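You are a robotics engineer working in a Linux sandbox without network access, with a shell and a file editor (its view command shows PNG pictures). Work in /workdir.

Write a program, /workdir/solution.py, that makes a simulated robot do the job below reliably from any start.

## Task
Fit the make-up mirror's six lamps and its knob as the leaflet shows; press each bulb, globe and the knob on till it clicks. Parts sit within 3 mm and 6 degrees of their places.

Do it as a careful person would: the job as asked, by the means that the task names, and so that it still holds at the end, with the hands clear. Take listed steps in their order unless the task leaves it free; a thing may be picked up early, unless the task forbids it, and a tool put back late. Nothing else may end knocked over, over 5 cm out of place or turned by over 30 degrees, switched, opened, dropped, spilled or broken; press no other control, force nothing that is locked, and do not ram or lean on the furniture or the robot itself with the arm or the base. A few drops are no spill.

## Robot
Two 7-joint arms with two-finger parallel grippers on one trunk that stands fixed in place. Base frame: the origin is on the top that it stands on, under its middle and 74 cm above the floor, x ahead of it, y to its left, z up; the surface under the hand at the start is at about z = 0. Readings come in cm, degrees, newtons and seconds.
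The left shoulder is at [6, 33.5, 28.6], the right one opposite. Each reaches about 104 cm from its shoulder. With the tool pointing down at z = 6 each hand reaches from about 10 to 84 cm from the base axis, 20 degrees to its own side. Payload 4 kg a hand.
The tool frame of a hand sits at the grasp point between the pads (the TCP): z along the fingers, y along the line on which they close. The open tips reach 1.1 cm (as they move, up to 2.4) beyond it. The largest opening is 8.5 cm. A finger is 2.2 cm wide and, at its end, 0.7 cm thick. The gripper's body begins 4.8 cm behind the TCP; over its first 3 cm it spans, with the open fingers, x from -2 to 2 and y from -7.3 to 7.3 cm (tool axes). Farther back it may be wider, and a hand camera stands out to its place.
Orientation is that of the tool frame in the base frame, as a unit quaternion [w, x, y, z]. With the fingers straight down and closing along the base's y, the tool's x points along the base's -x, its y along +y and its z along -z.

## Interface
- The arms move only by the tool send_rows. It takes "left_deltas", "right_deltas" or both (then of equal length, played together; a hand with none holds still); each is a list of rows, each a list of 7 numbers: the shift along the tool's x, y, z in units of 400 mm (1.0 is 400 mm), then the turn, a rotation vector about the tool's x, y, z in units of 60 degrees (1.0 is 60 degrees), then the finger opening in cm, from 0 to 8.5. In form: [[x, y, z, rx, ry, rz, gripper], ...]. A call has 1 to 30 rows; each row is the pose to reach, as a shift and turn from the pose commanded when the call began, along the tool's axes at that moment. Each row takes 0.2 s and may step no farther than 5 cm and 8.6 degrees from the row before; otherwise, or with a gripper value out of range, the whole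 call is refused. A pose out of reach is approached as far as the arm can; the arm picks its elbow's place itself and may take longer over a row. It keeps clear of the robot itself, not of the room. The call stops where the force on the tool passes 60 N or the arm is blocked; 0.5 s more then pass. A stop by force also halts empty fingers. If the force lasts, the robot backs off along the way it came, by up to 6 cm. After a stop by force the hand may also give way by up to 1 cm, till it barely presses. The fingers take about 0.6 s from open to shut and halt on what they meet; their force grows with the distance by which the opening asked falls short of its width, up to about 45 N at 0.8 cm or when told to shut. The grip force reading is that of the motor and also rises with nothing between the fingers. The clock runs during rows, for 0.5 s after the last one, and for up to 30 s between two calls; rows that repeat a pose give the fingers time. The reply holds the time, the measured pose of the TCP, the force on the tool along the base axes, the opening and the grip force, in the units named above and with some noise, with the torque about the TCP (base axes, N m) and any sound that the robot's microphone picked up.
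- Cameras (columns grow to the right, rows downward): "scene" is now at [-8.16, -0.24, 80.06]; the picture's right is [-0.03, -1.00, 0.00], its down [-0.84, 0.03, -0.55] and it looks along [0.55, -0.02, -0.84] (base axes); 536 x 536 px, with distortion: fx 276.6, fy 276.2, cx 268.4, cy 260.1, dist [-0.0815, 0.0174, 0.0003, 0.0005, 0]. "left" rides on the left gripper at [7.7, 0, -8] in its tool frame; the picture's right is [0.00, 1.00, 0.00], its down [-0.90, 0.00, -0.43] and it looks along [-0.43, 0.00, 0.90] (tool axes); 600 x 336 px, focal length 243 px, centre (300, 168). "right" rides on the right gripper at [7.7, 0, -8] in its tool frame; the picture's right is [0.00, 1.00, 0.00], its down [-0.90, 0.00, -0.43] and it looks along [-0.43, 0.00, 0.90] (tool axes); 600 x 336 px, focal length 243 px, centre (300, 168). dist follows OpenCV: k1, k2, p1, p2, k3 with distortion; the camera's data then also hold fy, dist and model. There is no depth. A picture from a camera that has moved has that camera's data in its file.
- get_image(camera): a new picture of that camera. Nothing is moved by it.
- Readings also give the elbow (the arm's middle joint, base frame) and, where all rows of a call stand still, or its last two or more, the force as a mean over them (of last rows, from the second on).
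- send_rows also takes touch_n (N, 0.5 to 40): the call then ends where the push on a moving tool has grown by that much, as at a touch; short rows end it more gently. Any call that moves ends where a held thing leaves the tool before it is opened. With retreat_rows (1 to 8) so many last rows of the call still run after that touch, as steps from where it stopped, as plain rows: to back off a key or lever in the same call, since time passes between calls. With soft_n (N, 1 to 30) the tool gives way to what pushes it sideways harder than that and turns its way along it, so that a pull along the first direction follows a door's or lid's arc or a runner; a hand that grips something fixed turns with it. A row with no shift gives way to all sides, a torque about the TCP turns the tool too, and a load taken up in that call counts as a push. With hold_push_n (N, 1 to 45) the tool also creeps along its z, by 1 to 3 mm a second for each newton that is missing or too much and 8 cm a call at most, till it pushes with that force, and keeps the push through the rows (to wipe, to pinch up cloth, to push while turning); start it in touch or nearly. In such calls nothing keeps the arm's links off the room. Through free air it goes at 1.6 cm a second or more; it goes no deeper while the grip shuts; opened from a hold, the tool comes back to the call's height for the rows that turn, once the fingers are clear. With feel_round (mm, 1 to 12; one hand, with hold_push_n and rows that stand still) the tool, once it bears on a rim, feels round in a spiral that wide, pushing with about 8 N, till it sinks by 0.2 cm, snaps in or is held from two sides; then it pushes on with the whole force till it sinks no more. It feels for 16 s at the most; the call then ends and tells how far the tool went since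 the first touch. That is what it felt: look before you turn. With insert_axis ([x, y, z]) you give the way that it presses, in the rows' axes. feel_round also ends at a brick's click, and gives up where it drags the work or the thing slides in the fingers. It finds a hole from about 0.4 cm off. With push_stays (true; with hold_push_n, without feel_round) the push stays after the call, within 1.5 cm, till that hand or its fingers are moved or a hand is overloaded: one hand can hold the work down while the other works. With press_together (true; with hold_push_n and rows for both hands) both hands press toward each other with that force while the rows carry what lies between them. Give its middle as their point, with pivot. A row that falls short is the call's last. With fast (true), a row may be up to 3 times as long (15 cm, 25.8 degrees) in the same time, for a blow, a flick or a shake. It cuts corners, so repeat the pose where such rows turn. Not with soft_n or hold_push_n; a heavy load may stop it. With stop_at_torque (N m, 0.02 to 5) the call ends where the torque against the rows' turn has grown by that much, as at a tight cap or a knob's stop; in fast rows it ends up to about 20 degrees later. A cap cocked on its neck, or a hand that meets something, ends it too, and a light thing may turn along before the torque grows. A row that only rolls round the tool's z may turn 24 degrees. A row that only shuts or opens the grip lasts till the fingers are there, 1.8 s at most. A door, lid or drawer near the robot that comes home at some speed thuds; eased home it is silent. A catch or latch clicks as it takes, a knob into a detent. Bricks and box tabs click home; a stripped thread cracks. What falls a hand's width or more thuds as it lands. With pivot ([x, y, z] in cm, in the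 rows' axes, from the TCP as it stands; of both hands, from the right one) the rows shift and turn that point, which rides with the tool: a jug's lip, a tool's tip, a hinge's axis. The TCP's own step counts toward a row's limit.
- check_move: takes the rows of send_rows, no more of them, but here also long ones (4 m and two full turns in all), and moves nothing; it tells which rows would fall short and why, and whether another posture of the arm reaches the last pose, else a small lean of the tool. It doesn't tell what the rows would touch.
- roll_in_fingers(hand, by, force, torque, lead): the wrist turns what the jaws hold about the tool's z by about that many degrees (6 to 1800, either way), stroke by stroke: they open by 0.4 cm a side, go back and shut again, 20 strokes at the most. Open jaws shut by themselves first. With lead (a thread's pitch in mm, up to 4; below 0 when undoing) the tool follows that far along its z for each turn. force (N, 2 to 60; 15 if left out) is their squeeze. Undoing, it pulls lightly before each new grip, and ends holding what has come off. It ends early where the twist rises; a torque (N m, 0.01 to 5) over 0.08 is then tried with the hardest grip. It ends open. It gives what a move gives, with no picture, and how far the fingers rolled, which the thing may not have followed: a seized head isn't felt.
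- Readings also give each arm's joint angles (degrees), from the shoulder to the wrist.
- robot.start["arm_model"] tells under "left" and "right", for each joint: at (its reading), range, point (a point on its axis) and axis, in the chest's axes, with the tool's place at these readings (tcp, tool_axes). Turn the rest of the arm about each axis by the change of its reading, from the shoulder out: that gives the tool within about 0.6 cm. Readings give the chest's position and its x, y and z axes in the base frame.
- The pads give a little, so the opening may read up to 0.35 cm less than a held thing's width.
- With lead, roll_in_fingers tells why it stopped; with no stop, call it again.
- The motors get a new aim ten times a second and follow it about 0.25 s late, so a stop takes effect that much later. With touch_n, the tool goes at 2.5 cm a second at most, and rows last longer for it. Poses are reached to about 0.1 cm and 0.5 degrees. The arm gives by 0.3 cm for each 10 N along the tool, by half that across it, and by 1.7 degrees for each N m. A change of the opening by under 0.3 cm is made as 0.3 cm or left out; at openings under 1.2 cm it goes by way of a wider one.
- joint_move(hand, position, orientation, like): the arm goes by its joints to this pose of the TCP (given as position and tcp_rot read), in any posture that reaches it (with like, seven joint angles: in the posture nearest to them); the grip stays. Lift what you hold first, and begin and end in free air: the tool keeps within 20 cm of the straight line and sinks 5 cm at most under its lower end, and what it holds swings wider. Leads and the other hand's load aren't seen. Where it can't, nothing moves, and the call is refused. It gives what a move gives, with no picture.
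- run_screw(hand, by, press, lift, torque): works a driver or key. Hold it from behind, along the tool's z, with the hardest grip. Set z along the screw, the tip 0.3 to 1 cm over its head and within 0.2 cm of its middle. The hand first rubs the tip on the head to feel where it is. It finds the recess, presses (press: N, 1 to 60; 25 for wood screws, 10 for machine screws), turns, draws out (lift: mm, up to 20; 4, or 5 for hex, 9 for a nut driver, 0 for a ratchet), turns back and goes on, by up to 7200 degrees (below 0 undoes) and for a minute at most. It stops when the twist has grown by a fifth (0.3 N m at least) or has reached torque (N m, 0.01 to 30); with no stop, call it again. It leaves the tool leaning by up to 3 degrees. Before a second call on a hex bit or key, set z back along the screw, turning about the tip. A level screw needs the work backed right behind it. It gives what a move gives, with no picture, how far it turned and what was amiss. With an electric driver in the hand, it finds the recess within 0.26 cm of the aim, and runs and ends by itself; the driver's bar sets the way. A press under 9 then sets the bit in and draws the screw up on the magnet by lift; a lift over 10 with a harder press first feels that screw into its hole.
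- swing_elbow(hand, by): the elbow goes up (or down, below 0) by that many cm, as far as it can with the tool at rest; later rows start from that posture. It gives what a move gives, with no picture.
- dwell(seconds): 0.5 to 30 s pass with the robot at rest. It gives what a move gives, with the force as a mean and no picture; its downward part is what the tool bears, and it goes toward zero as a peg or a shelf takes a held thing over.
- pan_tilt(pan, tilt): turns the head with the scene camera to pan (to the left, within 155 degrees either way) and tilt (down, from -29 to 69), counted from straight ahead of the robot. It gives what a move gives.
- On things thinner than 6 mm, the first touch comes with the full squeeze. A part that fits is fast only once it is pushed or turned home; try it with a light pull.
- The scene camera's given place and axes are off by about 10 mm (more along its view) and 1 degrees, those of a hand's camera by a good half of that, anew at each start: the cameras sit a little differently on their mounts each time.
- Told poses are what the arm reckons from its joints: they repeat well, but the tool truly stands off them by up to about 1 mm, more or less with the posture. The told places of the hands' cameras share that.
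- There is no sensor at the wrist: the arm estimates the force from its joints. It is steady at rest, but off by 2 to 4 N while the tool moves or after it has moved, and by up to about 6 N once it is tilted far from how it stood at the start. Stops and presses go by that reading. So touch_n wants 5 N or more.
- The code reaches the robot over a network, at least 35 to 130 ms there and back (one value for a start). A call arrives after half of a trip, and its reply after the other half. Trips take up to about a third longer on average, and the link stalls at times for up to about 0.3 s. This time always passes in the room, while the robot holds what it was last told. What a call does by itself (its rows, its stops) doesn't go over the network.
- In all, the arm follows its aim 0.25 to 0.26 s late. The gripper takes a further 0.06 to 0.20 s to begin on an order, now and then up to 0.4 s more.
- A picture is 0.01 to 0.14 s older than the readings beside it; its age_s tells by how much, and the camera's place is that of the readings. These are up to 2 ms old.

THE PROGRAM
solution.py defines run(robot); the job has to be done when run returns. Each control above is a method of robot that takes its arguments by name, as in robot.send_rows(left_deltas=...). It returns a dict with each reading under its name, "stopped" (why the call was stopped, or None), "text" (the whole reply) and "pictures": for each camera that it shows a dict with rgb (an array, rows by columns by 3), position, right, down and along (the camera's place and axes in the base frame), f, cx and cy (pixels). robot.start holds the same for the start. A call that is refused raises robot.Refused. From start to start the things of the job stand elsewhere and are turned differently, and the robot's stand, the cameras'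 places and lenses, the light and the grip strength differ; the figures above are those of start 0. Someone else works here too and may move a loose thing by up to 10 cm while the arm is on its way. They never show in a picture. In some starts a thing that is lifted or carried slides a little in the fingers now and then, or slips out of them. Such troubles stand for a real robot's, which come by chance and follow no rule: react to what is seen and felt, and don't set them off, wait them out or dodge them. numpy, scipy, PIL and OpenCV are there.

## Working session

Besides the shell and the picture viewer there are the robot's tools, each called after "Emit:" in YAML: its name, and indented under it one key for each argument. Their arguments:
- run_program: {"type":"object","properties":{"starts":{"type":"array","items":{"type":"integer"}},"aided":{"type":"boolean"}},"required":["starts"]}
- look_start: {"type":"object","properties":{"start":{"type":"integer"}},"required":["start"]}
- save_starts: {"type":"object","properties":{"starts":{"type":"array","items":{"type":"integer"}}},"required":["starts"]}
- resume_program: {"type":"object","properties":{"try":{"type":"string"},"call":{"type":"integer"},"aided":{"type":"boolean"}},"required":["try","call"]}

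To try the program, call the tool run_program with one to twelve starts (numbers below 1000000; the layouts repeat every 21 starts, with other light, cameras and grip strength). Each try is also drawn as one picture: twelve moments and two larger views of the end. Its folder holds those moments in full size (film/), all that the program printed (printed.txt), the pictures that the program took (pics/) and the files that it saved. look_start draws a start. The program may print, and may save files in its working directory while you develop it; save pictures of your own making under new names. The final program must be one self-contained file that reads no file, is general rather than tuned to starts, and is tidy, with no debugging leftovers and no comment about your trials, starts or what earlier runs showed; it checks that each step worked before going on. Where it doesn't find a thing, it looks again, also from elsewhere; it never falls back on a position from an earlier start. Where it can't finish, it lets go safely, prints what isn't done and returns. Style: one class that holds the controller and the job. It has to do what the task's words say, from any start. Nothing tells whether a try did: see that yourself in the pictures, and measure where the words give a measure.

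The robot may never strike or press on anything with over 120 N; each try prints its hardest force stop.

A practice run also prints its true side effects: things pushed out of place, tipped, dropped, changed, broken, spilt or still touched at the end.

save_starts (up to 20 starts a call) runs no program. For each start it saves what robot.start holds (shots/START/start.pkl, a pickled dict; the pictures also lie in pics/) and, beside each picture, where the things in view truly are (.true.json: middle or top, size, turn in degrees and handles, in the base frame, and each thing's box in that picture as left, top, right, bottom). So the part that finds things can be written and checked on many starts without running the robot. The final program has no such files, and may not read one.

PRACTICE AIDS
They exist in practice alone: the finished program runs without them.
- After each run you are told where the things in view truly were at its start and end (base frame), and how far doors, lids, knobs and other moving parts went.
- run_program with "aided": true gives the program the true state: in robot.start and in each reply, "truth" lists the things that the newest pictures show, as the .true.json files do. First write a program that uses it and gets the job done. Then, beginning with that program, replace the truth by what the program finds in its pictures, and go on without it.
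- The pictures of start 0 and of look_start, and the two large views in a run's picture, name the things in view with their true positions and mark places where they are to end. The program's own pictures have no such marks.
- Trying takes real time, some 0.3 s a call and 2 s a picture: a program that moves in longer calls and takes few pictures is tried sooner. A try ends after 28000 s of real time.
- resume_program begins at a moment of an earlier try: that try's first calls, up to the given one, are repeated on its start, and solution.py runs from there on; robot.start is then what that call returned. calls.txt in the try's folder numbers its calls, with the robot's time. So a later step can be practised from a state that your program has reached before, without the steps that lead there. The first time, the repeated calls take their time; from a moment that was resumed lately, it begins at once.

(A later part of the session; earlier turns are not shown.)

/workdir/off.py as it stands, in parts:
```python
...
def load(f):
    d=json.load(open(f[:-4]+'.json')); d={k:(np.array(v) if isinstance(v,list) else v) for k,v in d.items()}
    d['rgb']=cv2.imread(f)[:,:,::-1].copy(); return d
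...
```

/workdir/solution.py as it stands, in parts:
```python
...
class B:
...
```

View /workdir/v/a.png

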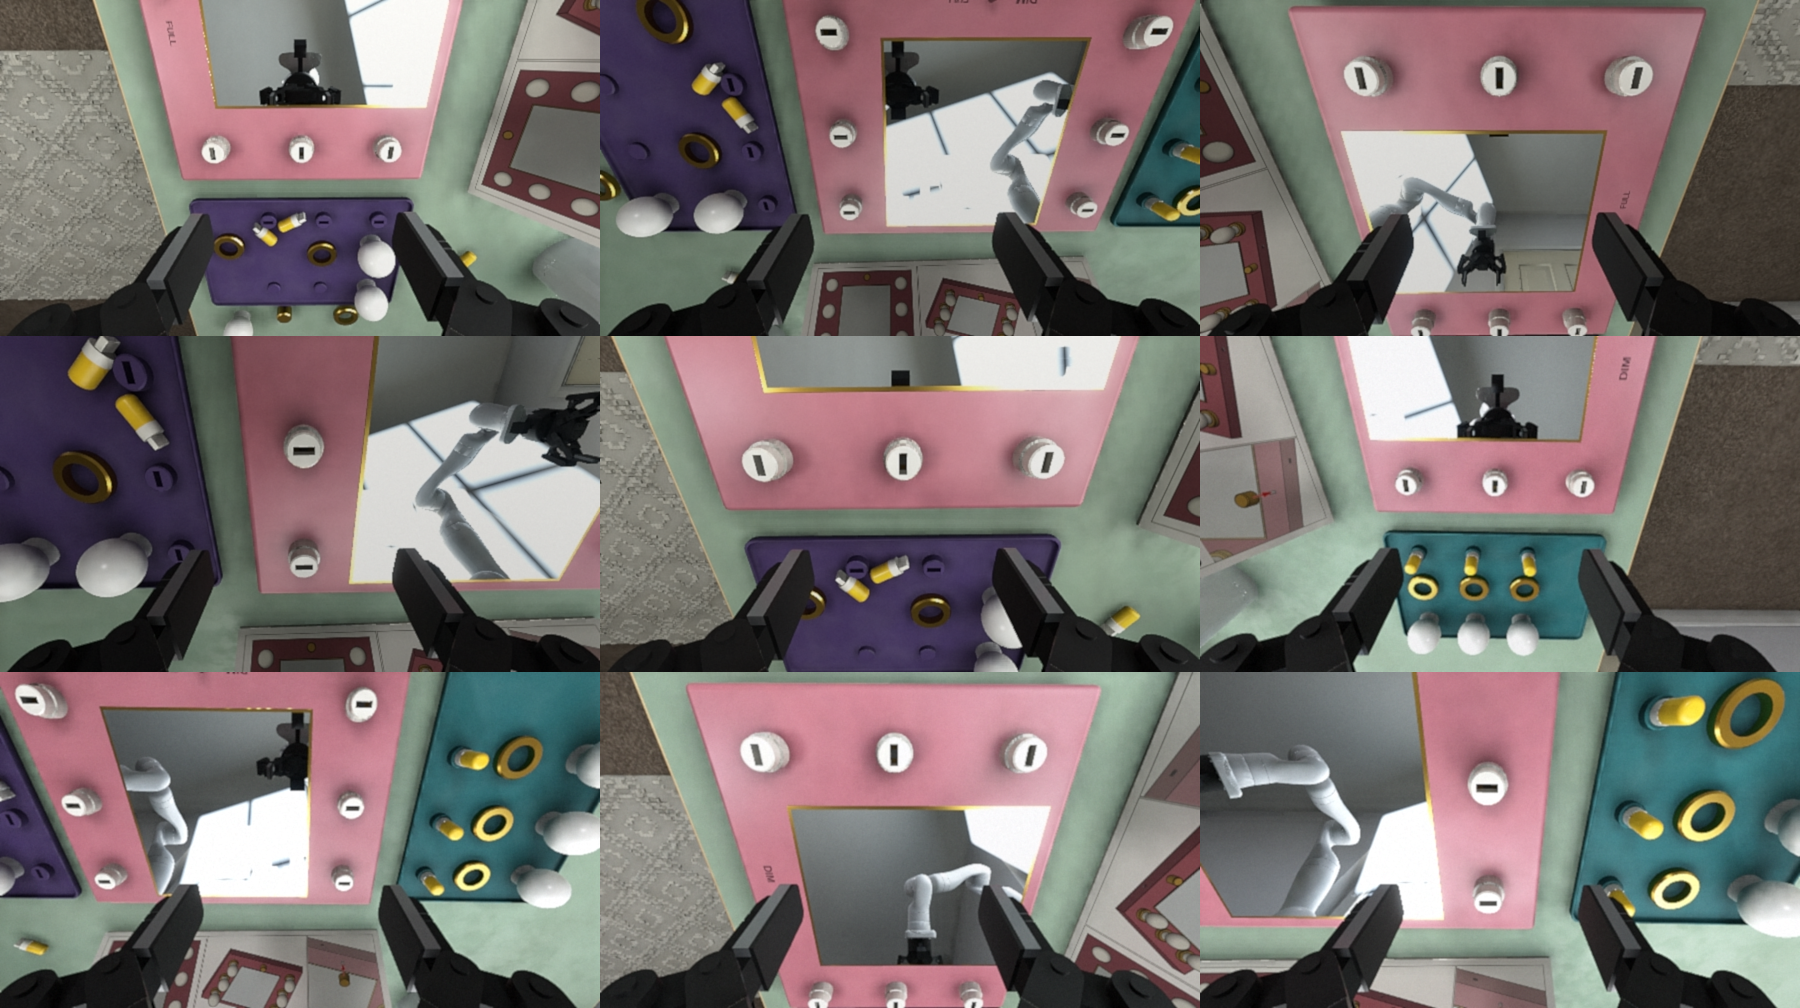

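View /workdir/v/b.png

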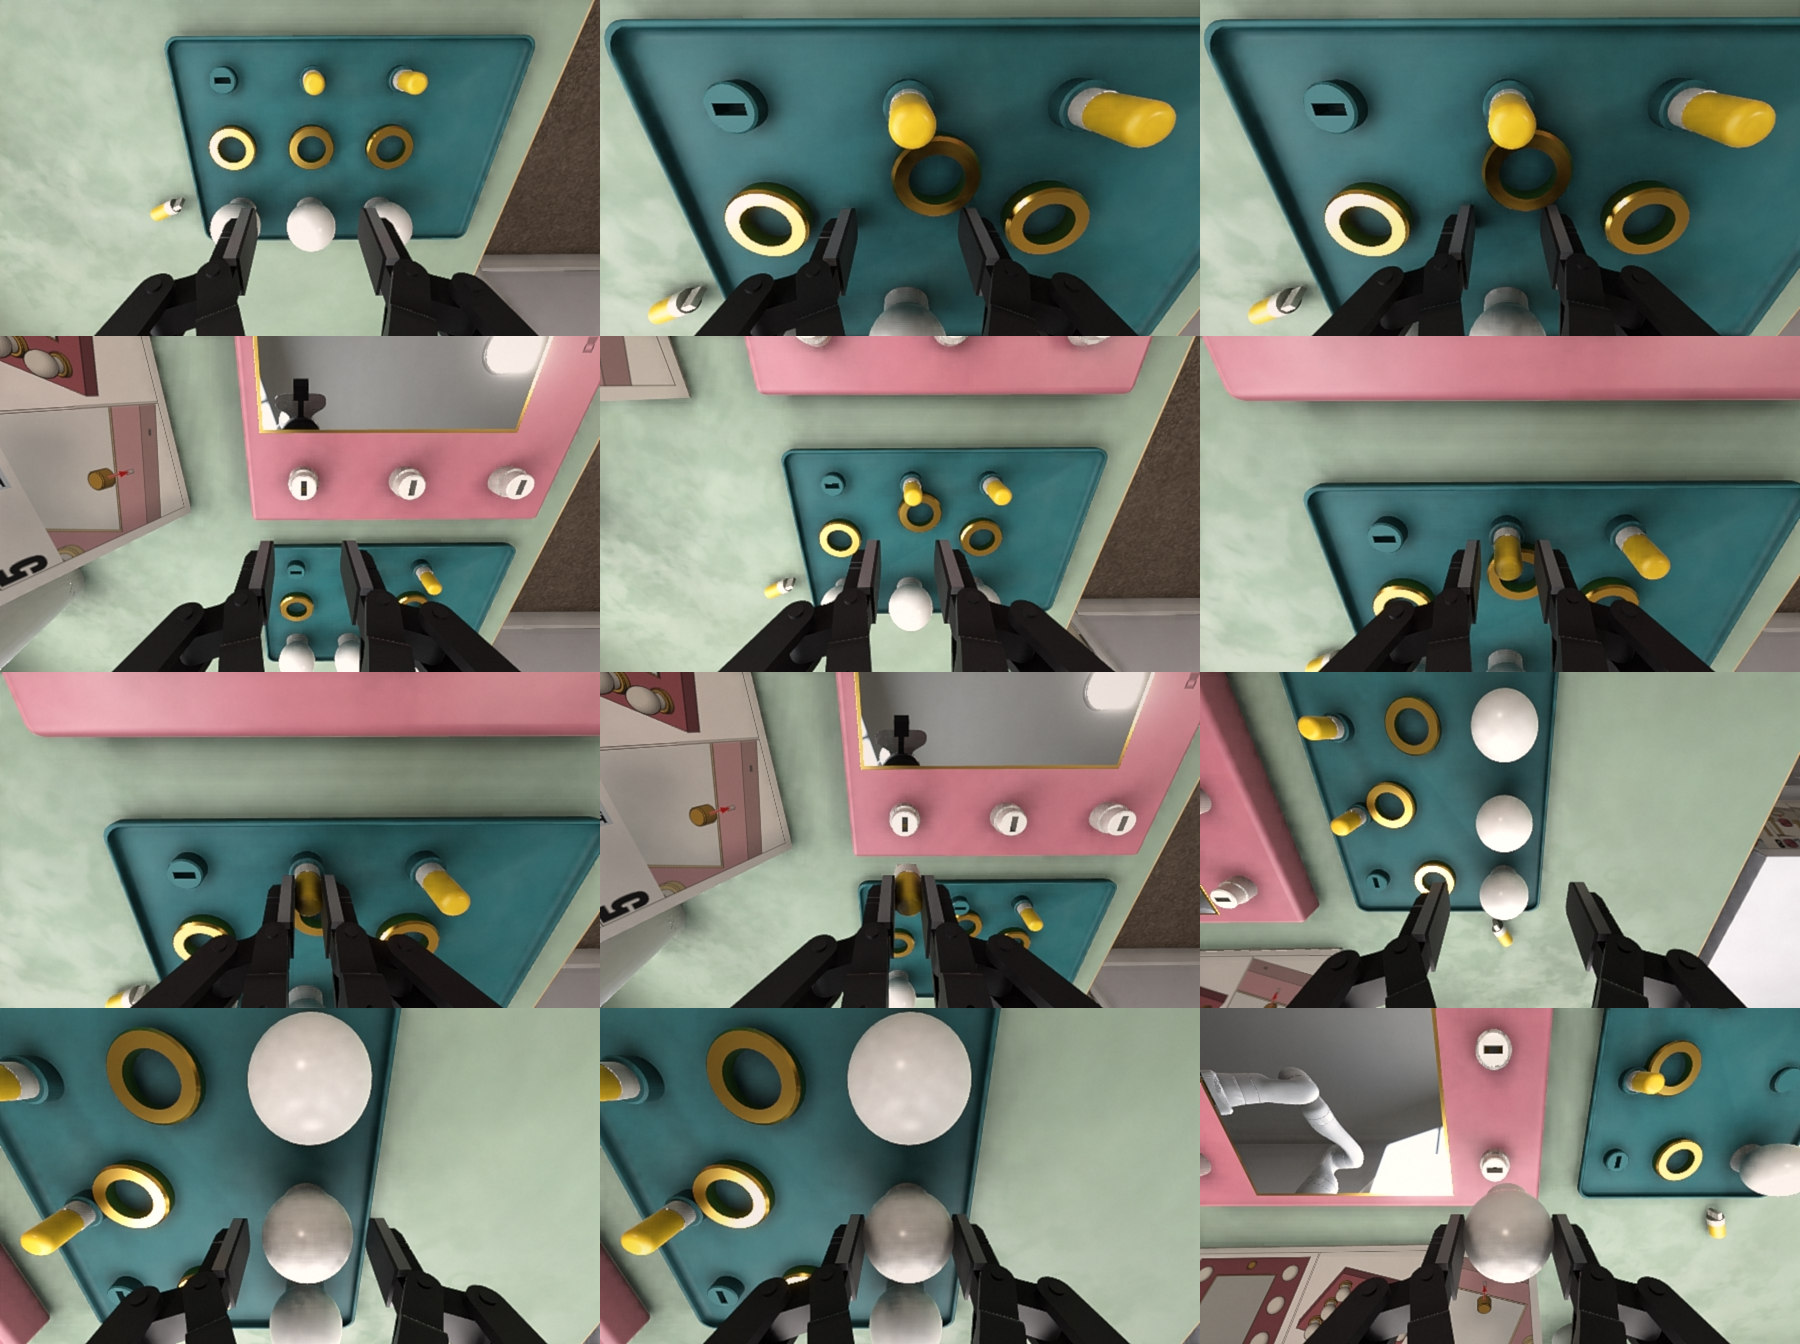

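```bash
cd /workdir && python3 - <<'E'
import pickle,json,numpy as np
np.set_printoptions(precision=1,suppress=True,linewidth=200)
for s in range(21):
    st=pickle.load(open(f'shots/{s}/start.pkl','rb'))
    T={}
    for c in ('scene','left','right'):
        j=json.load(open(f'shots/{s}/pics/000_{c}.true.json'))
        if s==0 and c=='scene': print(type(j), (j if isinstance(j,list) else j.get('things'))[:2])
        for t in (j if isinstance(j,list) else j['things']): T[(t['name'],tuple(t['centre']))]=t
    print(s,'L',np.array(st['left_position']),np.round(st['left_joint angles']).astype(int),'R',np.array(st['right_position']),np.round(st['right_joint angles']).astype(int))
    print('    ',[ (t['name'][-5:],t['centre'][:2],t['yaw']) for t in T.values() if ('bulb' in t['name'] and t['tilt']>30) or 'leaf' in t['name'] or (t['centre'][0]<32 ) or t['centre'][0]>60])
E
```

```text
<class 'dict'> [{'name': 'lamp collar', 'centre': [36.4, -37.9, 1.0], 'size': [4.4, 4.4, 1.0], 'yaw': 93.0, 'tilt': 0, 'foot_top_z': [0.5, 1.5], 'box': [364, 266, 377, 279]}, {'name': 'lamp collar', 'centre': [43.9, -37.5, 1.0], 'size': [4.4, 4.4, 1.0], 'yaw': 93.0, 'tilt': 0, 'foot_top_z': [0.5, 1.5], 'box': [358, 249, 371, 261]}]
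0 L [43.  16.5 35.5] [  3  15 -28  82   7  85 149] R [36.5 -9.1 33.3] [ 22  12 -20  89   4  80 138]
     [(' bulb', [29.1, 27.0], 75.0), (' bulb', [56.7, 18.5], -172.0)]
1 L [48.  25.5 30.2] [-33  34 -74  86  33  85 139] R [ 43.1 -15.9  27.5] [ -7  21 -44  93  15  72 140]
     [(' bulb', [34.3, 22.5], -149.0), (' bulb', [53.0, 17.1], -107.0)]
2 L [42.6 17.4 31.3] [ -2  15 -33  90   8  77 148] R [ 43.  -16.2  32. ] [ -8  19 -45  87  13  80 143]
     [(' bulb', [55.1, 20.5], 10.0)]
3 L [42.8 16.8 27.3] [ -4  19 -36  95  12  70 145] R [ 50.7 -19.6  25.4] [-14  32 -50  85  25  75 141]
     [(' bulb', [20.8, 21.7], 11.0), (' bulb', [59.1, 19.1], 109.0)]
4 L [44.6 37.7 31.2] [  45   20   71   94  -19   80 -151] R [37.2 -5.8 32.5] [ 31  15 -13  86   4  79 136]
     [(' bulb', [26.8, 34.1], 117.0), (' bulb', [40.9, 27.9], -134.0)]
5 L [39.9 22.7 29.6] [-40  30 -86  99  30  81 129] R [ 43.  -16.1  34.8] [ -8  18 -45  83  13  84 143]
     [(' bulb', [22.3, 32.6], 155.0), (' bulb', [48.3, 24.3], 114.0)]
6 L [43.6 14.5 33.1] [  4  18 -31  84   9  81 145] R [ 43.1 -16.1  28.5] [ -7  20 -44  92  14  74 141]
     [(' bulb', [63.7, 20.0], 12.0)]
7 L [47.7 26.1 25.6] [-30  30 -60  93  27  73 145] R [ 42.4 -17.9  33.8] [-14  17 -49  87  13  82 144]
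     [(' bulb', [29.2, -45.2], -69.0), (' bulb', [60.3, 30.7], -29.0)]
8 L [41.7 19.4 33.2] [-26  21 -66  89  19  82 139] R [ 43.8 -14.5  30.4] [ -1  20 -38  87  12  77 142]
     [(' bulb', [40.7, 20.4], -80.0)]
9 L [42.4 17.8 32.9] [ -7  15 -39  88  10  80 147] R [ 43.5 -14.8  30.2] [  0  19 -36  88  12  76 143]
     [(' bulb', [26.6, 24.0], 167.0), (' bulb', [55.3, 20.0], 62.0)]
10 L [42.6 17.3 31.1] [ -2  16 -33  90   9  77 148] R [ 41.  -20.9  35.5] [-22  13 -52  88  10  84 150]
     [(' bulb', [30.4, 23.5], 146.0), (' bulb', [33.8, 34.5], 158.0)]
11 L [47.4 26.6 30.1] [-22  21 -43  88  14  77 157] R [44.9 -9.7 31. ] [ 10  23 -31  80  12  80 139]
     [(' bulb', [27.8, 32.6], 149.0), (' bulb', [45.9, 30.8], 4.0)]
12 L [43.6 14.4 35.4] [  5  17 -30  80   8  85 146] R [ 44.1 -13.4  34.1] [  0  20 -39  80  13  84 141]
     [(' bulb', [55.2, 17.1], -83.0)]
13 L [50.2 37.5 35.4] [  28   22   53   77  -18   89 -157] R [45.2 -8.5 32. ] [ 19  22 -19  77   7  82 142]
     [(' bulb', [26.6, 34.1], 154.0), (' bulb', [58.3, 31.2], 120.0)]
14 L [43.2 15.6 26. ] [ -5  22 -41  95  15  69 140] R [ 44.3 -12.5  29.4] [  4  22 -35  86  13  76 140]
     [(' bulb', [26.7, 26.9], -30.0), (' bulb', [34.3, 34.7], 3.0)]
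15 L [48.8 40.1 34.2] [  30   24   62   81  -21   87 -150] R [53.4 -9.6 25.1] [  9  36 -33  72  19  77 140]
     [(' bulb', [33.4, 34.6], 172.0), (' bulb', [48.4, 27.8], -111.0)]
16 L [53.7 37.7 27.7] [  24   29   48   82  -22   79 -155] R [37.6 -1.4 30.4] [ 43  20  -2  83   1  77 134]
     [(' bulb', [41.7, 27.7], -119.0)]
17 L [39.4 23.8 34.4] [-44  34 -99  93  34  92 125] R [ 36.3 -10.   34.3] [ 21  10 -19  89   4  81 139]
     [(' bulb', [25.8, 24.3], 144.0), (' bulb', [60.6, 18.6], -171.0)]
18 L [53.4 33.6 27.7] [-37  39 -67  80  36  84 151] R [36.4 -9.4 35.5] [ 22  11 -19  86   4  84 138]
     [(' bulb', [29.2, 22.8], 32.0), (' bulb', [47.7, 18.8], 74.0)]
19 L [43.7 14.2 26.6] [  0  22 -37  92  14  71 140] R [ 49.4 -22.7  29.7] [-21  29 -54  83  23  80 146]
     [(' bulb', [23.5, 27.9], 51.0), (' bulb', [42.0, 22.0], 118.0)]
20 L [45.8 29.3 33.7] [-38  23 -64  86  20  84 154] R [ 43.6 -14.7  25.2] [ -1  22 -37  94  14  68 140]
     [(' bulb', [28.2, 28.7], -165.0), (' bulb', [55.8, 24.1], -135.0)]
```

```bash
mkdir -p /workdir/src && cd /workdir && cat > src/probe1.py <<'E'
import numpy as np, cv2, pickle
from numpy.linalg import inv, norm
from scipy.spatial.transform import Rotation
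np.set_printoptions(precision=2,suppress=True,linewidth=200)
SIDE={'left':1,'right':-1}; OTHER={'left':'right','right':'left'}
UP=np.array([0,0,1.])
def shift(x=0,y=0,z=0):
    T=np.eye(4); T[:3,3]=x,y,z; return T
def turn(x=0,y=0,z=0):
    T=np.eye(4); T[:3,:3]=Rotation.from_rotvec([x,y,z],degrees=True).as_matrix(); return T
def unit(v): return v/norm(v)
def rotvec(T): return Rotation.from_matrix(T[:3,:3]).as_rotvec(degrees=True)
def wrap(a): return (a+180)%360-180
DOWN=turn(y=180)
def tips(w): return np.interp(w,[0,1.6,4.4,6.5,8.5],[2.38,2.42,2.17,1.75,1.06])
LOG=open('log.txt','w')
def log(*a): print(*a,file=LOG,flush=True)
class M:
    def __init__(s,robot):
        s.robot=robot; s.reading=robot.start; s.aim={h:s.tool(h) for h in SIDE}; s.opening={h:8.5 for h in SIDE}; s.data=[]
    def tool(s,h):
        w,x,y,z=s.reading[h+'_tcp_rot']; T=shift(*s.reading[h+'_position']); T[:3,:3]=Rotation.from_quat([x,y,z,w]).as_matrix(); return T
    def posture(s,h,T):
        m=s.robot.start['arm_model'][h]; P=np.array(m['point'])
        upper,fore,hand=norm(P[3]-P[1]),norm(P[5]-P[3]),norm(m['tcp']-P[5])
        span=T[:3,3]-hand*T[:3,2]-P[1]-s.robot.start['chest position']
        d=norm(span); u=span/d; along=(upper**2-fore**2+d*d)/(2*d)
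        f=unit(span-u*along-unit(UP-u*u[2])*np.sqrt(max(upper**2-along**2,0)))
        hinge=np.cross(f,T[:3,2])
        roll=np.degrees(np.arctan2(hinge@T[:3,0],hinge@T[:3,1]))
        return d,np.degrees(np.arccos(f@T[:3,2])),roll
    def roll(s,h,T):
        # about tool z, 0 at the middle of the joint's range
        m=s.robot.start['arm_model'][h]; A=np.array(m['tool_axes']); a6=np.array(m['axis'][5]); sg=np.sign(np.array(m['axis'][6])@A[2])
        r0=np.degrees(np.arctan2(a6@A[0],a6@A[1]))
        return wrap(s.posture(h,T)[2]-r0+sg*m['at'][6]), sg
    def path(s,h,a,b,step,roll0):
        axis=np.cross(a[:3,2],b[:3,2]); ang=np.degrees(np.arctan2(norm(axis),a[:3,2]@b[:3,2])); swing=axis*ang/max(norm(axis),1e-9)
        twist=rotvec(inv(turn(*swing)@a)@b)[2]
        roll1=s.roll(h,b)[0]
        twist+=360*round((roll1-roll0-twist)/360)
        n=int(max(1,np.ceil(norm(b[:3,3]-a[:3,3])/step),np.ceil((abs(twist)+ang)/8)))
        out=[]
        for t in np.arange(1,n+1)/n:
            T=turn(*swing*t)@a@turn(z=twist*t); T[:3,3]=a[:3,3]+t*(b[:3,3]-a[:3,3]); out.append(T)
        return out,roll1
    def send(s,h,poses,**k):
        rows=[]
        for T in poses:
            D=inv(s.aim[h])@T; rows.append([*map(float,D[:3,3]/40),*map(float,rotvec(D)/60),float(s.opening[h])])
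        s.reading=s.robot.send_rows(**{h+'_deltas':rows},**k)
        s.aim[h]=poses[-1]; T=s.tool(h)
        say=' | '.join(l for l in s.reading['text'].split('\n') if not l.startswith(('left_','right_','chest','head','t:','left joints','right joints')))
        log('%.1f'%s.reading['t'],h,'to',poses[-1][:3,3],'err',T[:3,3]-poses[-1][:3,3],rotvec(T@inv(poses[-1])),'F',s.reading[h+'_wrist_force'],'w',s.reading[h+'_gripper_width'],s.reading[h+'_gripper_force'],'j',np.round(s.reading[h+'_joint angles']).astype(int),'pred',np.round(s.posture(h,T)[:2]),round(s.roll(h,T)[0]),k,say)
        if s.reading['stopped'] or 'hold_push_n' in k:
            s.aim[h]=s.aim[h].copy(); s.aim[h][2,3]=T[2,3]
        return not s.reading['stopped']
    def move(s,h,*goals,opening=None,step=4.,**k):
        if opening is not None: s.opening[h]=opening
        for again in range(2):
            poses=[];a=s.aim[h]; roll=s.reading[h+'_joint angles'][6]*s.roll(h,a)[1]
            for b in goals:
                p,roll=s.path(h,a,b,step,roll); poses+=p+[b]; a=b
            poses.pop()
            for i in range(0,len(poses),20):
                if not s.send(h,poses[i:i+20],**k): return False
            e=inv(a)@s.tool(h)
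            if norm(e[:3,3])<.2 and norm(rotvec(e))<1.2: return True
            s.aim[h]=s.tool(h); goals=goals[-1:]
        log('SHORT'); return False
    def grip(s,h,w):
        s.opening[h]=w; s.send(h,[s.aim[h]]*2); return s.reading[h+'_gripper_width']
    def pic(s,h,tag):
        r=s.robot.get_image(camera=h); s.data.append((tag,h,r['pictures'][h],r.get('truth'),s.tool(h),s.reading[h+'_gripper_width'])); return r['truth']
    def near(s,h,tag,name,p):
        c=[t for t in s.pic(h,tag) if name in t['name']]
        t=min(c,key=lambda t:norm(np.array(t['centre'])-p)) if c else None
        log('   TRUE',tag,t and {k:v for k,v in t.items() if k!='box'}); return t
def at(p,yaw): return shift(*p)@turn(z=yaw)@DOWN
def run(robot):
    try: job(robot)
    finally: pickle.dump(B.data,open('data.pkl','wb'))
def job(robot):
    global B
    b=B=M(robot); L,R='left','right'
    T=[t for t in robot.start['truth'] if 'bulb' in t['name'] and t['tilt']<30 and t['centre'][1]<0]
    y0=min((-6,-1,4),key=lambda y:abs(y-25.3-np.mean([t['centre'][1] for t in T])))
    b.move(R,at([45,-45,28],-90)); b.move(L,at([45,y0+25,24],90)); b.move(L,at([45,y0+34,24],90)@turn(y=-10))
    tr=b.pic(L,'survey'); 
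    lying=[t for t in tr if 'bulb' in t['name'] and t['tilt']>30 and t['centre'][0]>33]
    knob=[t for t in tr if 'knob' in t['name']]
    log(lying,knob)
    for n,t in enumerate(lying[:2]):
        c=np.array(t['centre'])
        b.move(L,at(c+[0,0,11],90)@shift(-7.7),opening=2.2)
        t=b.near(L,'nadir','bulb',c); c=np.array(t['centre'])
        # which end is yellow
        p=b.data[-1][2]
        def col(P):
            q=P-p['position']; u=p['cx']+p['f']*(q@p['right'])/(q@p['along']); v=p['cy']+p['f']*(q@p['down'])/(q@p['along']); return u,v
        im=p['rgb'].astype(float); u,v=map(int,col(c)); yy,xx=np.mgrid[:336,:600]; near=(yy-v)**2+(xx-u)**2<36**2
        ye=near&(im[...,0]>1.6*im[...,2])&(im[...,1]>120); wh=near&(im.min(2)>.85*im.max(2))&(im.min(2)>150)
        d=(xx[ye].mean()-xx[wh].mean())*p['right']+(yy[ye].mean()-yy[wh].mean())*p['down']; a=np.degrees(np.arctan2(d[1],d[0]))
        log('seen axis',a,'truth yaw',t['yaw'],'diff',wrap(a-t['yaw']))
        a=t['yaw']+90*round(wrap(a-t['yaw'])/90)
        part=shift(*c)@turn(z=a)@turn(y=90)@shift(z=-1.95)   # z: foot->top, x: down
        floor=c[2]-.8
        xy=(part@shift(z=.9-.15-1.1))[:3,3]
        G=at([xy[0],xy[1],floor+.58+2.42],a)    # camera (tool x) on the blade side
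        if abs(b.roll(L,G)[0])>165: G=G@turn(z=180); log('FLIPPED')
        b.move(L,shift(z=8)@G); b.near(L,'hover','bulb',c)
        b.move(L,shift(z=2)@G,step=2); b.near(L,'pre','bulb',c)
        b.move(L,G,step=.3,touch_n=6); b.near(L,'at','bulb',c)
        b.grip(L,0); b.near(L,'grip','bulb',c)
        grip=inv(G)@part
        b.move(L,shift(z=12)@G)
        H=shift(44,y0+30,17)@turn(x=45)@turn(z=-90)   # z=(0,-.7,.7), x=(0,-.7,-.7)
        b.move(L,H@inv(grip)); b.near(L,'present','bulb',H[:3,3]); log('expect',(H@shift(z=1.95))[:3,3])
        K=min([H@shift(z=4.4)@turn(z=k)@DOWN for k in (90,-90)],key=lambda T:abs(b.roll(R,T)[0]))
        b.move(R,at([44,y0,26],-90)); b.move(R,K@shift(z=-8),opening=3.); b.near(R,'take8','bulb',H[:3,3])
        b.move(R,K@shift(z=-3),step=2); b.near(R,'take3','bulb',H[:3,3]); b.pic(L,'take3')
        b.move(R,K,step=.4,touch_n=6); b.near(R,'take0','bulb',H[:3,3]); b.pic(L,'take0'); b.robot.get_image(camera='scene')
        b.grip(R,0); b.near(R,'taken','bulb',H[:3,3]); b.grip(L,2.2); b.near(R,'given','bulb',H[:3,3])
        b.move(L,b.aim[L]@shift(z=-6),at([45,50,28],90))
        grip=inv(K)@H
        S=shift(47-9*n,y0+13.7,4.4)@turn(z=90)
        P=min([S@turn(z=k)@inv(grip) for k in (0,180)],key=lambda T:abs(b.roll(R,T)[0]))
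        b.move(R,shift(z=8)@P); b.move(R,shift(z=3)@P); b.near(R,'over','bulb',S[:3,3]+[0,0,5])
        b.move(R,shift(z=1.2)@P); b.move(R,shift(z=-.3)@P,step=.15,touch_n=6); b.near(R,'in','bulb',S[:3,3]); log('foot',(b.tool(R)@grip)[2,3])
        if (b.tool(R)@grip)[2,3]>4.8:
            b.send(R,[b.aim[R]]*5,hold_push_n=10,feel_round=4); log('foot',(b.tool(R)@grip)[2,3])
        b.grip(R,3); press(b,R,S,3.9,'bulb')
        b.move(R,at([45,y0-20,26],-90))
    if knob:
        c=np.array(knob[0]['centre']); b.move(L,at([*c[:2],14],90),opening=3.8); t=b.near(L,'hover','knob',c) or knob[0]; c=np.array(t['centre'])
        part=shift(*c)@shift(z=-.9); G=at(part[:3,3]+[0,0,2.9],90)
        b.move(L,shift(z=8)@G); b.move(L,shift(z=2.5)@G,step=1,touch_n=6); b.near(L,'pre','knob',c); b.move(L,G,step=.3,touch_n=6); b.near(L,'at','knob',c); b.grip(L,1.9); grip=inv(G)@part
        S=shift(58.55,y0,3.2); P=S@inv(grip)
        b.move(L,shift(z=12)@G,shift(z=9)@P,shift(z=4)@P); b.near(L,'over','knob',S[:3,3])
        b.move(L,shift(z=1.6)@P); b.move(L,shift(z=-.3)@P,step=.15,touch_n=6); b.near(L,'in','knob',S[:3,3]); log('foot',(b.tool(L)@grip)[2,3])
        if (b.tool(L)@grip)[2,3]>3.9:
            b.send(L,[b.aim[L]]*5,hold_push_n=10,feel_round=4); log('foot',(b.tool(L)@grip)[2,3])
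        b.grip(L,3.8); press(b,L,S@shift(z=.1),1.8,'knob')
def press(b,h,S,height,name):
    T=b.aim[h].copy(); T[:3,3]=S[:3,3]+[0,0,height+2.38]
    b.move(h,shift(z=3)@b.aim[h]); b.move(h,shift(z=1.5)@T); b.near(h,'loose',name,S[:3,3]); b.grip(h,0)
    b.move(h,shift(z=.5)@T); b.move(h,shift(z=-.6)@T,step=.15,touch_n=5); log('top',b.tool(h)[2,3]-2.38)
    for f in (20,28,36,45):
        b.send(h,[b.aim[h]]*5,hold_push_n=f)
        if 'snap' in b.reading['text']: break
    b.move(h,shift(z=6)@T); b.near(h,'pressed',name,S[:3,3])
E
cp src/probe1.py solution.py && python3 - <<'E'
import sys,pickle,os
os.chdir('/tmp'); sys.path.insert(0,'/workdir')
from solution import *
class R: pass
for s in (0,4,17):
    r=R(); r.start=pickle.load(open(f'/workdir/shots/{s}/start.pkl','rb')); m=M(r)
    for h in SIDE: print(h,m.posture(h,m.tool(h)),m.roll(h,m.tool(h)),r.start[h+'_joint angles'], [round(m.roll(h,at([45,SIDE[h]*30,20],y))[0]) for y in (0,90,180,270)])
print(turn(x=45)@turn(z=-90)); print(at([0,0,0],90)@turn(y=-10), turn(z=90)@turn(y=10)@DOWN)
E
```

```text
left (np.float64(55.58448426190766), np.float64(84.26138658912487), np.float64(-24.85185486661161)) (np.float64(155.1540729254882), np.float64(1.0)) [3.3, 14.6, -27.5, 82.5, 6.7, 84.6, 149.4] [175, 85, -5, -95]
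right (np.float64(52.772900817968385), np.float64(79.62288602580657), np.float64(38.949172632124316)) (np.float64(-141.0564062155909), np.float64(-1.0)) [21.9, 11.9, -20.0, 89.1, 4.1, 79.7, 137.7] [-175, 95, 5, -85]
left (np.float64(51.07756960799694), np.float64(75.77550542183072), np.float64(6.406478276083419)) (np.float64(-173.5933953204726), np.float64(1.0)) [44.6, 19.9, 71.3, 94.1, -19.1, 79.8, -150.9] [175, 85, -5, -95]
right (np.float64(54.23015475971004), np.float64(79.33979552748085), np.float64(42.05523393317161)) (np.float64(-137.948973907055), np.float64(-1.0)) [31.3, 15.1, -13.0, 86.0, 3.5, 79.3, 135.5] [-175, 95, 5, -85]
left (np.float64(50.815052088332074), np.float64(80.59108018442298), np.float64(-15.909514561051779)) (np.float64(164.09115270405925), np.float64(1.0)) [-43.5, 34.3, -98.6, 92.9, 33.9, 92.4, 124.7] [175, 85, -5, -95]
right (np.float64(52.83881030762448), np.float64(80.90635651547429), np.float64(38.21969899799972)) (np.float64(-141.78008381888552), np.float64(-1.0)) [21.4, 10.5, -19.3, 88.8, 3.5, 81.1, 139.0] [-175, 95, 5, -85]
[[ 0.    1.    0.    0.  ]
 [-0.71  0.   -0.71  0.  ]
 [-0.71  0.    0.71  0.  ]
 [ 0.    0.    0.    1.  ]]
[[-0.   -1.    0.    0.  ]
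 [-0.98  0.    0.17  0.  ]
 [-0.17  0.   -0.98  0.  ]
 [ 0.    0.    0.    1.  ]] [[-0.   -1.   -0.    0.  ]
 [-0.98  0.   -0.17  0.  ]
 [ 0.17  0.   -0.98  0.  ]
 [ 0.    0.    0.    1.  ]]
```

```bash
cd /workdir && sed -i 's/@turn(y=-10))/@turn(y=10))/' src/probe1.py && cp src/probe1.py solution.py
```

```text
(no output)
```

Emit:
run_program:
  starts: [2,4,17]
  aided: true

```text
start 2: the program ran to its end; ended at 69 s after 56 calls; force stops 0; side effects: none; picture: runs/012_start2/film.png
truly, at the start (base frame, cm): lamp collar middle [36.5, -37.5, 1.0], turned 90.0 degrees; lamp collar middle [44.0, -37.5, 1.0], turned 90.0 degrees; lamp collar middle [51.5, -37.5, 1.0], turned 90.0 degrees; lamp collar middle [36.5, 25.5, 1.0], turned 90.0 degrees; lamp collar middle [44.0, 25.5, 1.0], turned 90.0 degrees; lamp collar middle [51.5, 25.5, 1.0], turned 90.0 degrees; plug-in bulb middle [36.5, -31.3, 2.6], turned 180.0 degrees; opal globe middle [36.5, -44.9, 3.2], turned 90.0 degrees; plug-in bulb middle [44.0, -31.3, 2.6], turned 180.0 degrees; opal globe middle [44.0, -44.9, 3.2], turned 90.0 degrees; plug-in bulb middle [51.5, -31.3, 2.6], turned 180.0 degrees; opal globe middle [51.5, -44.9, 3.2], turned 90.0 degrees; plug-in bulb middle [36.5, 19.3, 2.6], turned 180.0 degrees; opal globe middle [39.7, 34.6, 3.2], turned 74.0 degrees; plug-in bulb middle [55.1, 20.5, 1.3], turned 10.0 degrees; opal globe middle [53.8, 41.3, 2.7], turned -89.0 degrees
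truly, at the end (base frame, cm): lamp collar middle [36.5, -37.5, 1.0], turned 90.0 degrees; lamp collar middle [44.0, -37.5, 1.0], turned 90.0 degrees; lamp collar middle [51.5, -37.5, 1.0], turned 90.0 degrees; lamp collar middle [36.5, 25.5, 1.0], turned 90.0 degrees; lamp collar middle [44.0, 25.5, 1.0], turned 90.0 degrees; lamp collar middle [51.5, 25.5, 1.0], turned 90.0 degrees; plug-in bulb middle [36.5, -31.3, 2.6], turned 180.0 degrees; opal globe middle [36.5, -44.9, 3.2], turned 90.0 degrees; plug-in bulb middle [44.0, -31.3, 2.6], turned 180.0 degrees; opal globe middle [44.0, -44.9, 3.2], turned 90.0 degrees; plug-in bulb middle [51.5, -31.3, 2.6], turned 180.0 degrees; opal globe middle [51.5, -44.9, 3.2], turned 90.0 degrees; plug-in bulb middle [36.5, 19.3, 2.6], turned 180.0 degrees; opal globe middle [39.7, 34.6, 3.2], turned 74.0 degrees; plug-in bulb middle [47.0, 7.7, 6.4], turned 90.0 degrees; opal globe middle [53.8, 41.3, 2.7], turned -89.0 degrees

start 4: the program ran to its end; ended at 75 s after 55 calls; force stops 0; side effects: none; picture: runs/012_start4/film.png
truly, at the start (base frame, cm): lamp collar middle [36.5, -27.5, 1.0], turned 90.0 degrees; lamp collar middle [44.0, -27.5, 1.0], turned 90.0 degrees; lamp collar middle [51.5, -27.5, 1.0], turned 90.0 degrees; lamp collar middle [44.2, 42.8, 1.0], turned -4.0 degrees; lamp collar middle [44.0, 35.5, 1.0], turned 90.0 degrees; lamp collar middle [51.5, 35.5, 1.0], turned 90.0 degrees; plug-in bulb middle [36.5, -21.3, 2.6], turned -180.0 degrees; opal globe middle [36.5, -34.9, 3.2], turned 90.0 degrees; plug-in bulb middle [44.0, -21.3, 2.6], turned 180.0 degrees; opal globe middle [44.0, -34.9, 3.2], turned 90.0 degrees; plug-in bulb middle [51.5, -21.3,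 2.6], turned -180.0 degrees; opal globe middle [51.5, -34.9, 3.2], turned 90.0 degrees; plug-in bulb middle [26.8, 34.1, 0.8], turned 117.0 degrees; opal globe middle [36.5, 42.9, 3.2], turned 90.0 degrees; plug-in bulb middle [40.9, 27.9, 1.3], turned -134.0 degrees; opal globe middle [41.3, 51.0, 2.7], turned -43.0 degrees
truly, at the end (base frame, cm): lamp collar middle [36.5, -27.5, 1.0], turned 90.0 degrees; lamp collar middle [44.0, -27.5, 1.0], turned 90.0 degrees; lamp collar middle [51.5, -27.5, 1.0], turned 90.0 degrees; lamp collar middle [44.2, 42.8, 1.0], turned -4.0 degrees; lamp collar middle [44.0, 35.5, 1.0], turned 90.0 degrees; lamp collar middle [51.5, 35.5, 1.0], turned 90.0 degrees; plug-in bulb middle [36.5, -21.3, 2.6], turned -180.0 degrees; opal globe middle [36.5, -34.9, 3.2], turned 90.0 degrees; plug-in bulb middle [44.0, -21.3, 2.6], turned 180.0 degrees; opal globe middle [44.0, -34.9, 3.2], turned 90.0 degrees; plug-in bulb middle [51.5, -21.3, 2.6], turned -180.0 degrees; opal globe middle [51.5, -34.9, 3.2], turned 90.0 degrees; plug-in bulb middle [26.8, 34.1, 0.8], turned 117.0 degrees; opal globe middle [36.5, 42.9, 3.2], turned 90.0 degrees; plug-in bulb middle [47.0, 17.7, 6.3], turned 90.0 degrees; opal globe middle [41.3, 51.0, 2.7], turned -43.0 degrees

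start 17: the program ran to its end; ended at 87 s after 55 calls; force stops 0; side effects: none; picture: runs/012_start17/film.png
truly, at the start (base frame, cm): lamp collar middle [35.7, -38.2, 1.0], turned 89.0 degrees; lamp collar middle [43.2, -38.3, 1.0], turned 89.0 degrees; lamp collar middle [50.7, -38.3, 1.0], turned 89.0 degrees; lamp collar middle [55.0, 41.3, 0.5], turned 114.0 degrees; lamp collar middle [44.0, 25.5, 1.0], turned 90.0 degrees; lamp collar middle [50.1, 23.0, 1.0], turned 175.0 degrees; plug-in bulb middle [35.8, -32.0, 2.6], turned 179.0 degrees; opal globe middle [35.6, -45.6, 3.2], turned 89.0 degrees; plug-in bulb middle [43.3, -32.1, 2.6], turned 179.0 degrees; opal globe middle [43.1, -45.7, 3.2], turned 89.0 degrees; plug-in bulb middle [50.8, -32.1, 2.6], turned 179.0 degrees; opal globe middle [50.6, -45.7, 3.2], turned 89.0 degrees; plug-in bulb middle [25.8, 24.3, 0.8], turned 144.0 degrees; opal globe middle [46.8, 40.9, 2.7], turned -164.0 degrees; plug-in bulb middle [60.6, 18.6, 1.3], turned -171.0 degrees; opal globe middle [36.5, 25.7, 3.2], turned -36.0 degrees
truly, at the end (base frame, cm): lamp collar middle [35.7, -38.2, 1.0], turned 89.0 degrees; lamp collar middle [43.2, -38.3, 1.0], turned 89.0 degrees; lamp collar middle [50.7, -38.3, 1.0], turned 89.0 degrees; lamp collar middle [55.0, 41.3, 0.5], turned 114.0 degrees; lamp collar middle [44.0, 25.5, 1.0], turned 90.0 degrees; lamp collar middle [50.1, 23.0, 1.0], turned 175.0 degrees; plug-in bulb middle [35.8, -32.0, 2.6], turned 179.0 degrees; opal globe middle [35.6, -45.6, 3.2], turned 89.0 degrees; plug-in bulb middle [43.3, -32.1, 2.6], turned 179.0 degrees; opal globe middle [43.1, -45.7, 3.2], turned 89.0 degrees; plug-in bulb middle [50.8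, -32.1, 2.6], turned 179.0 degrees; opal globe middle [50.6, -45.7, 3.2], turned 89.0 degrees; plug-in bulb middle [25.8, 24.3, 0.8], turned 144.0 degrees; opal globe middle [46.8, 40.9, 2.7], turned -164.0 degrees; plug-in bulb middle [47.0, 7.7, 6.3], turned 92.0 degrees; opal globe middle [36.5, 25.7, 3.2], turned -36.0 degrees
```

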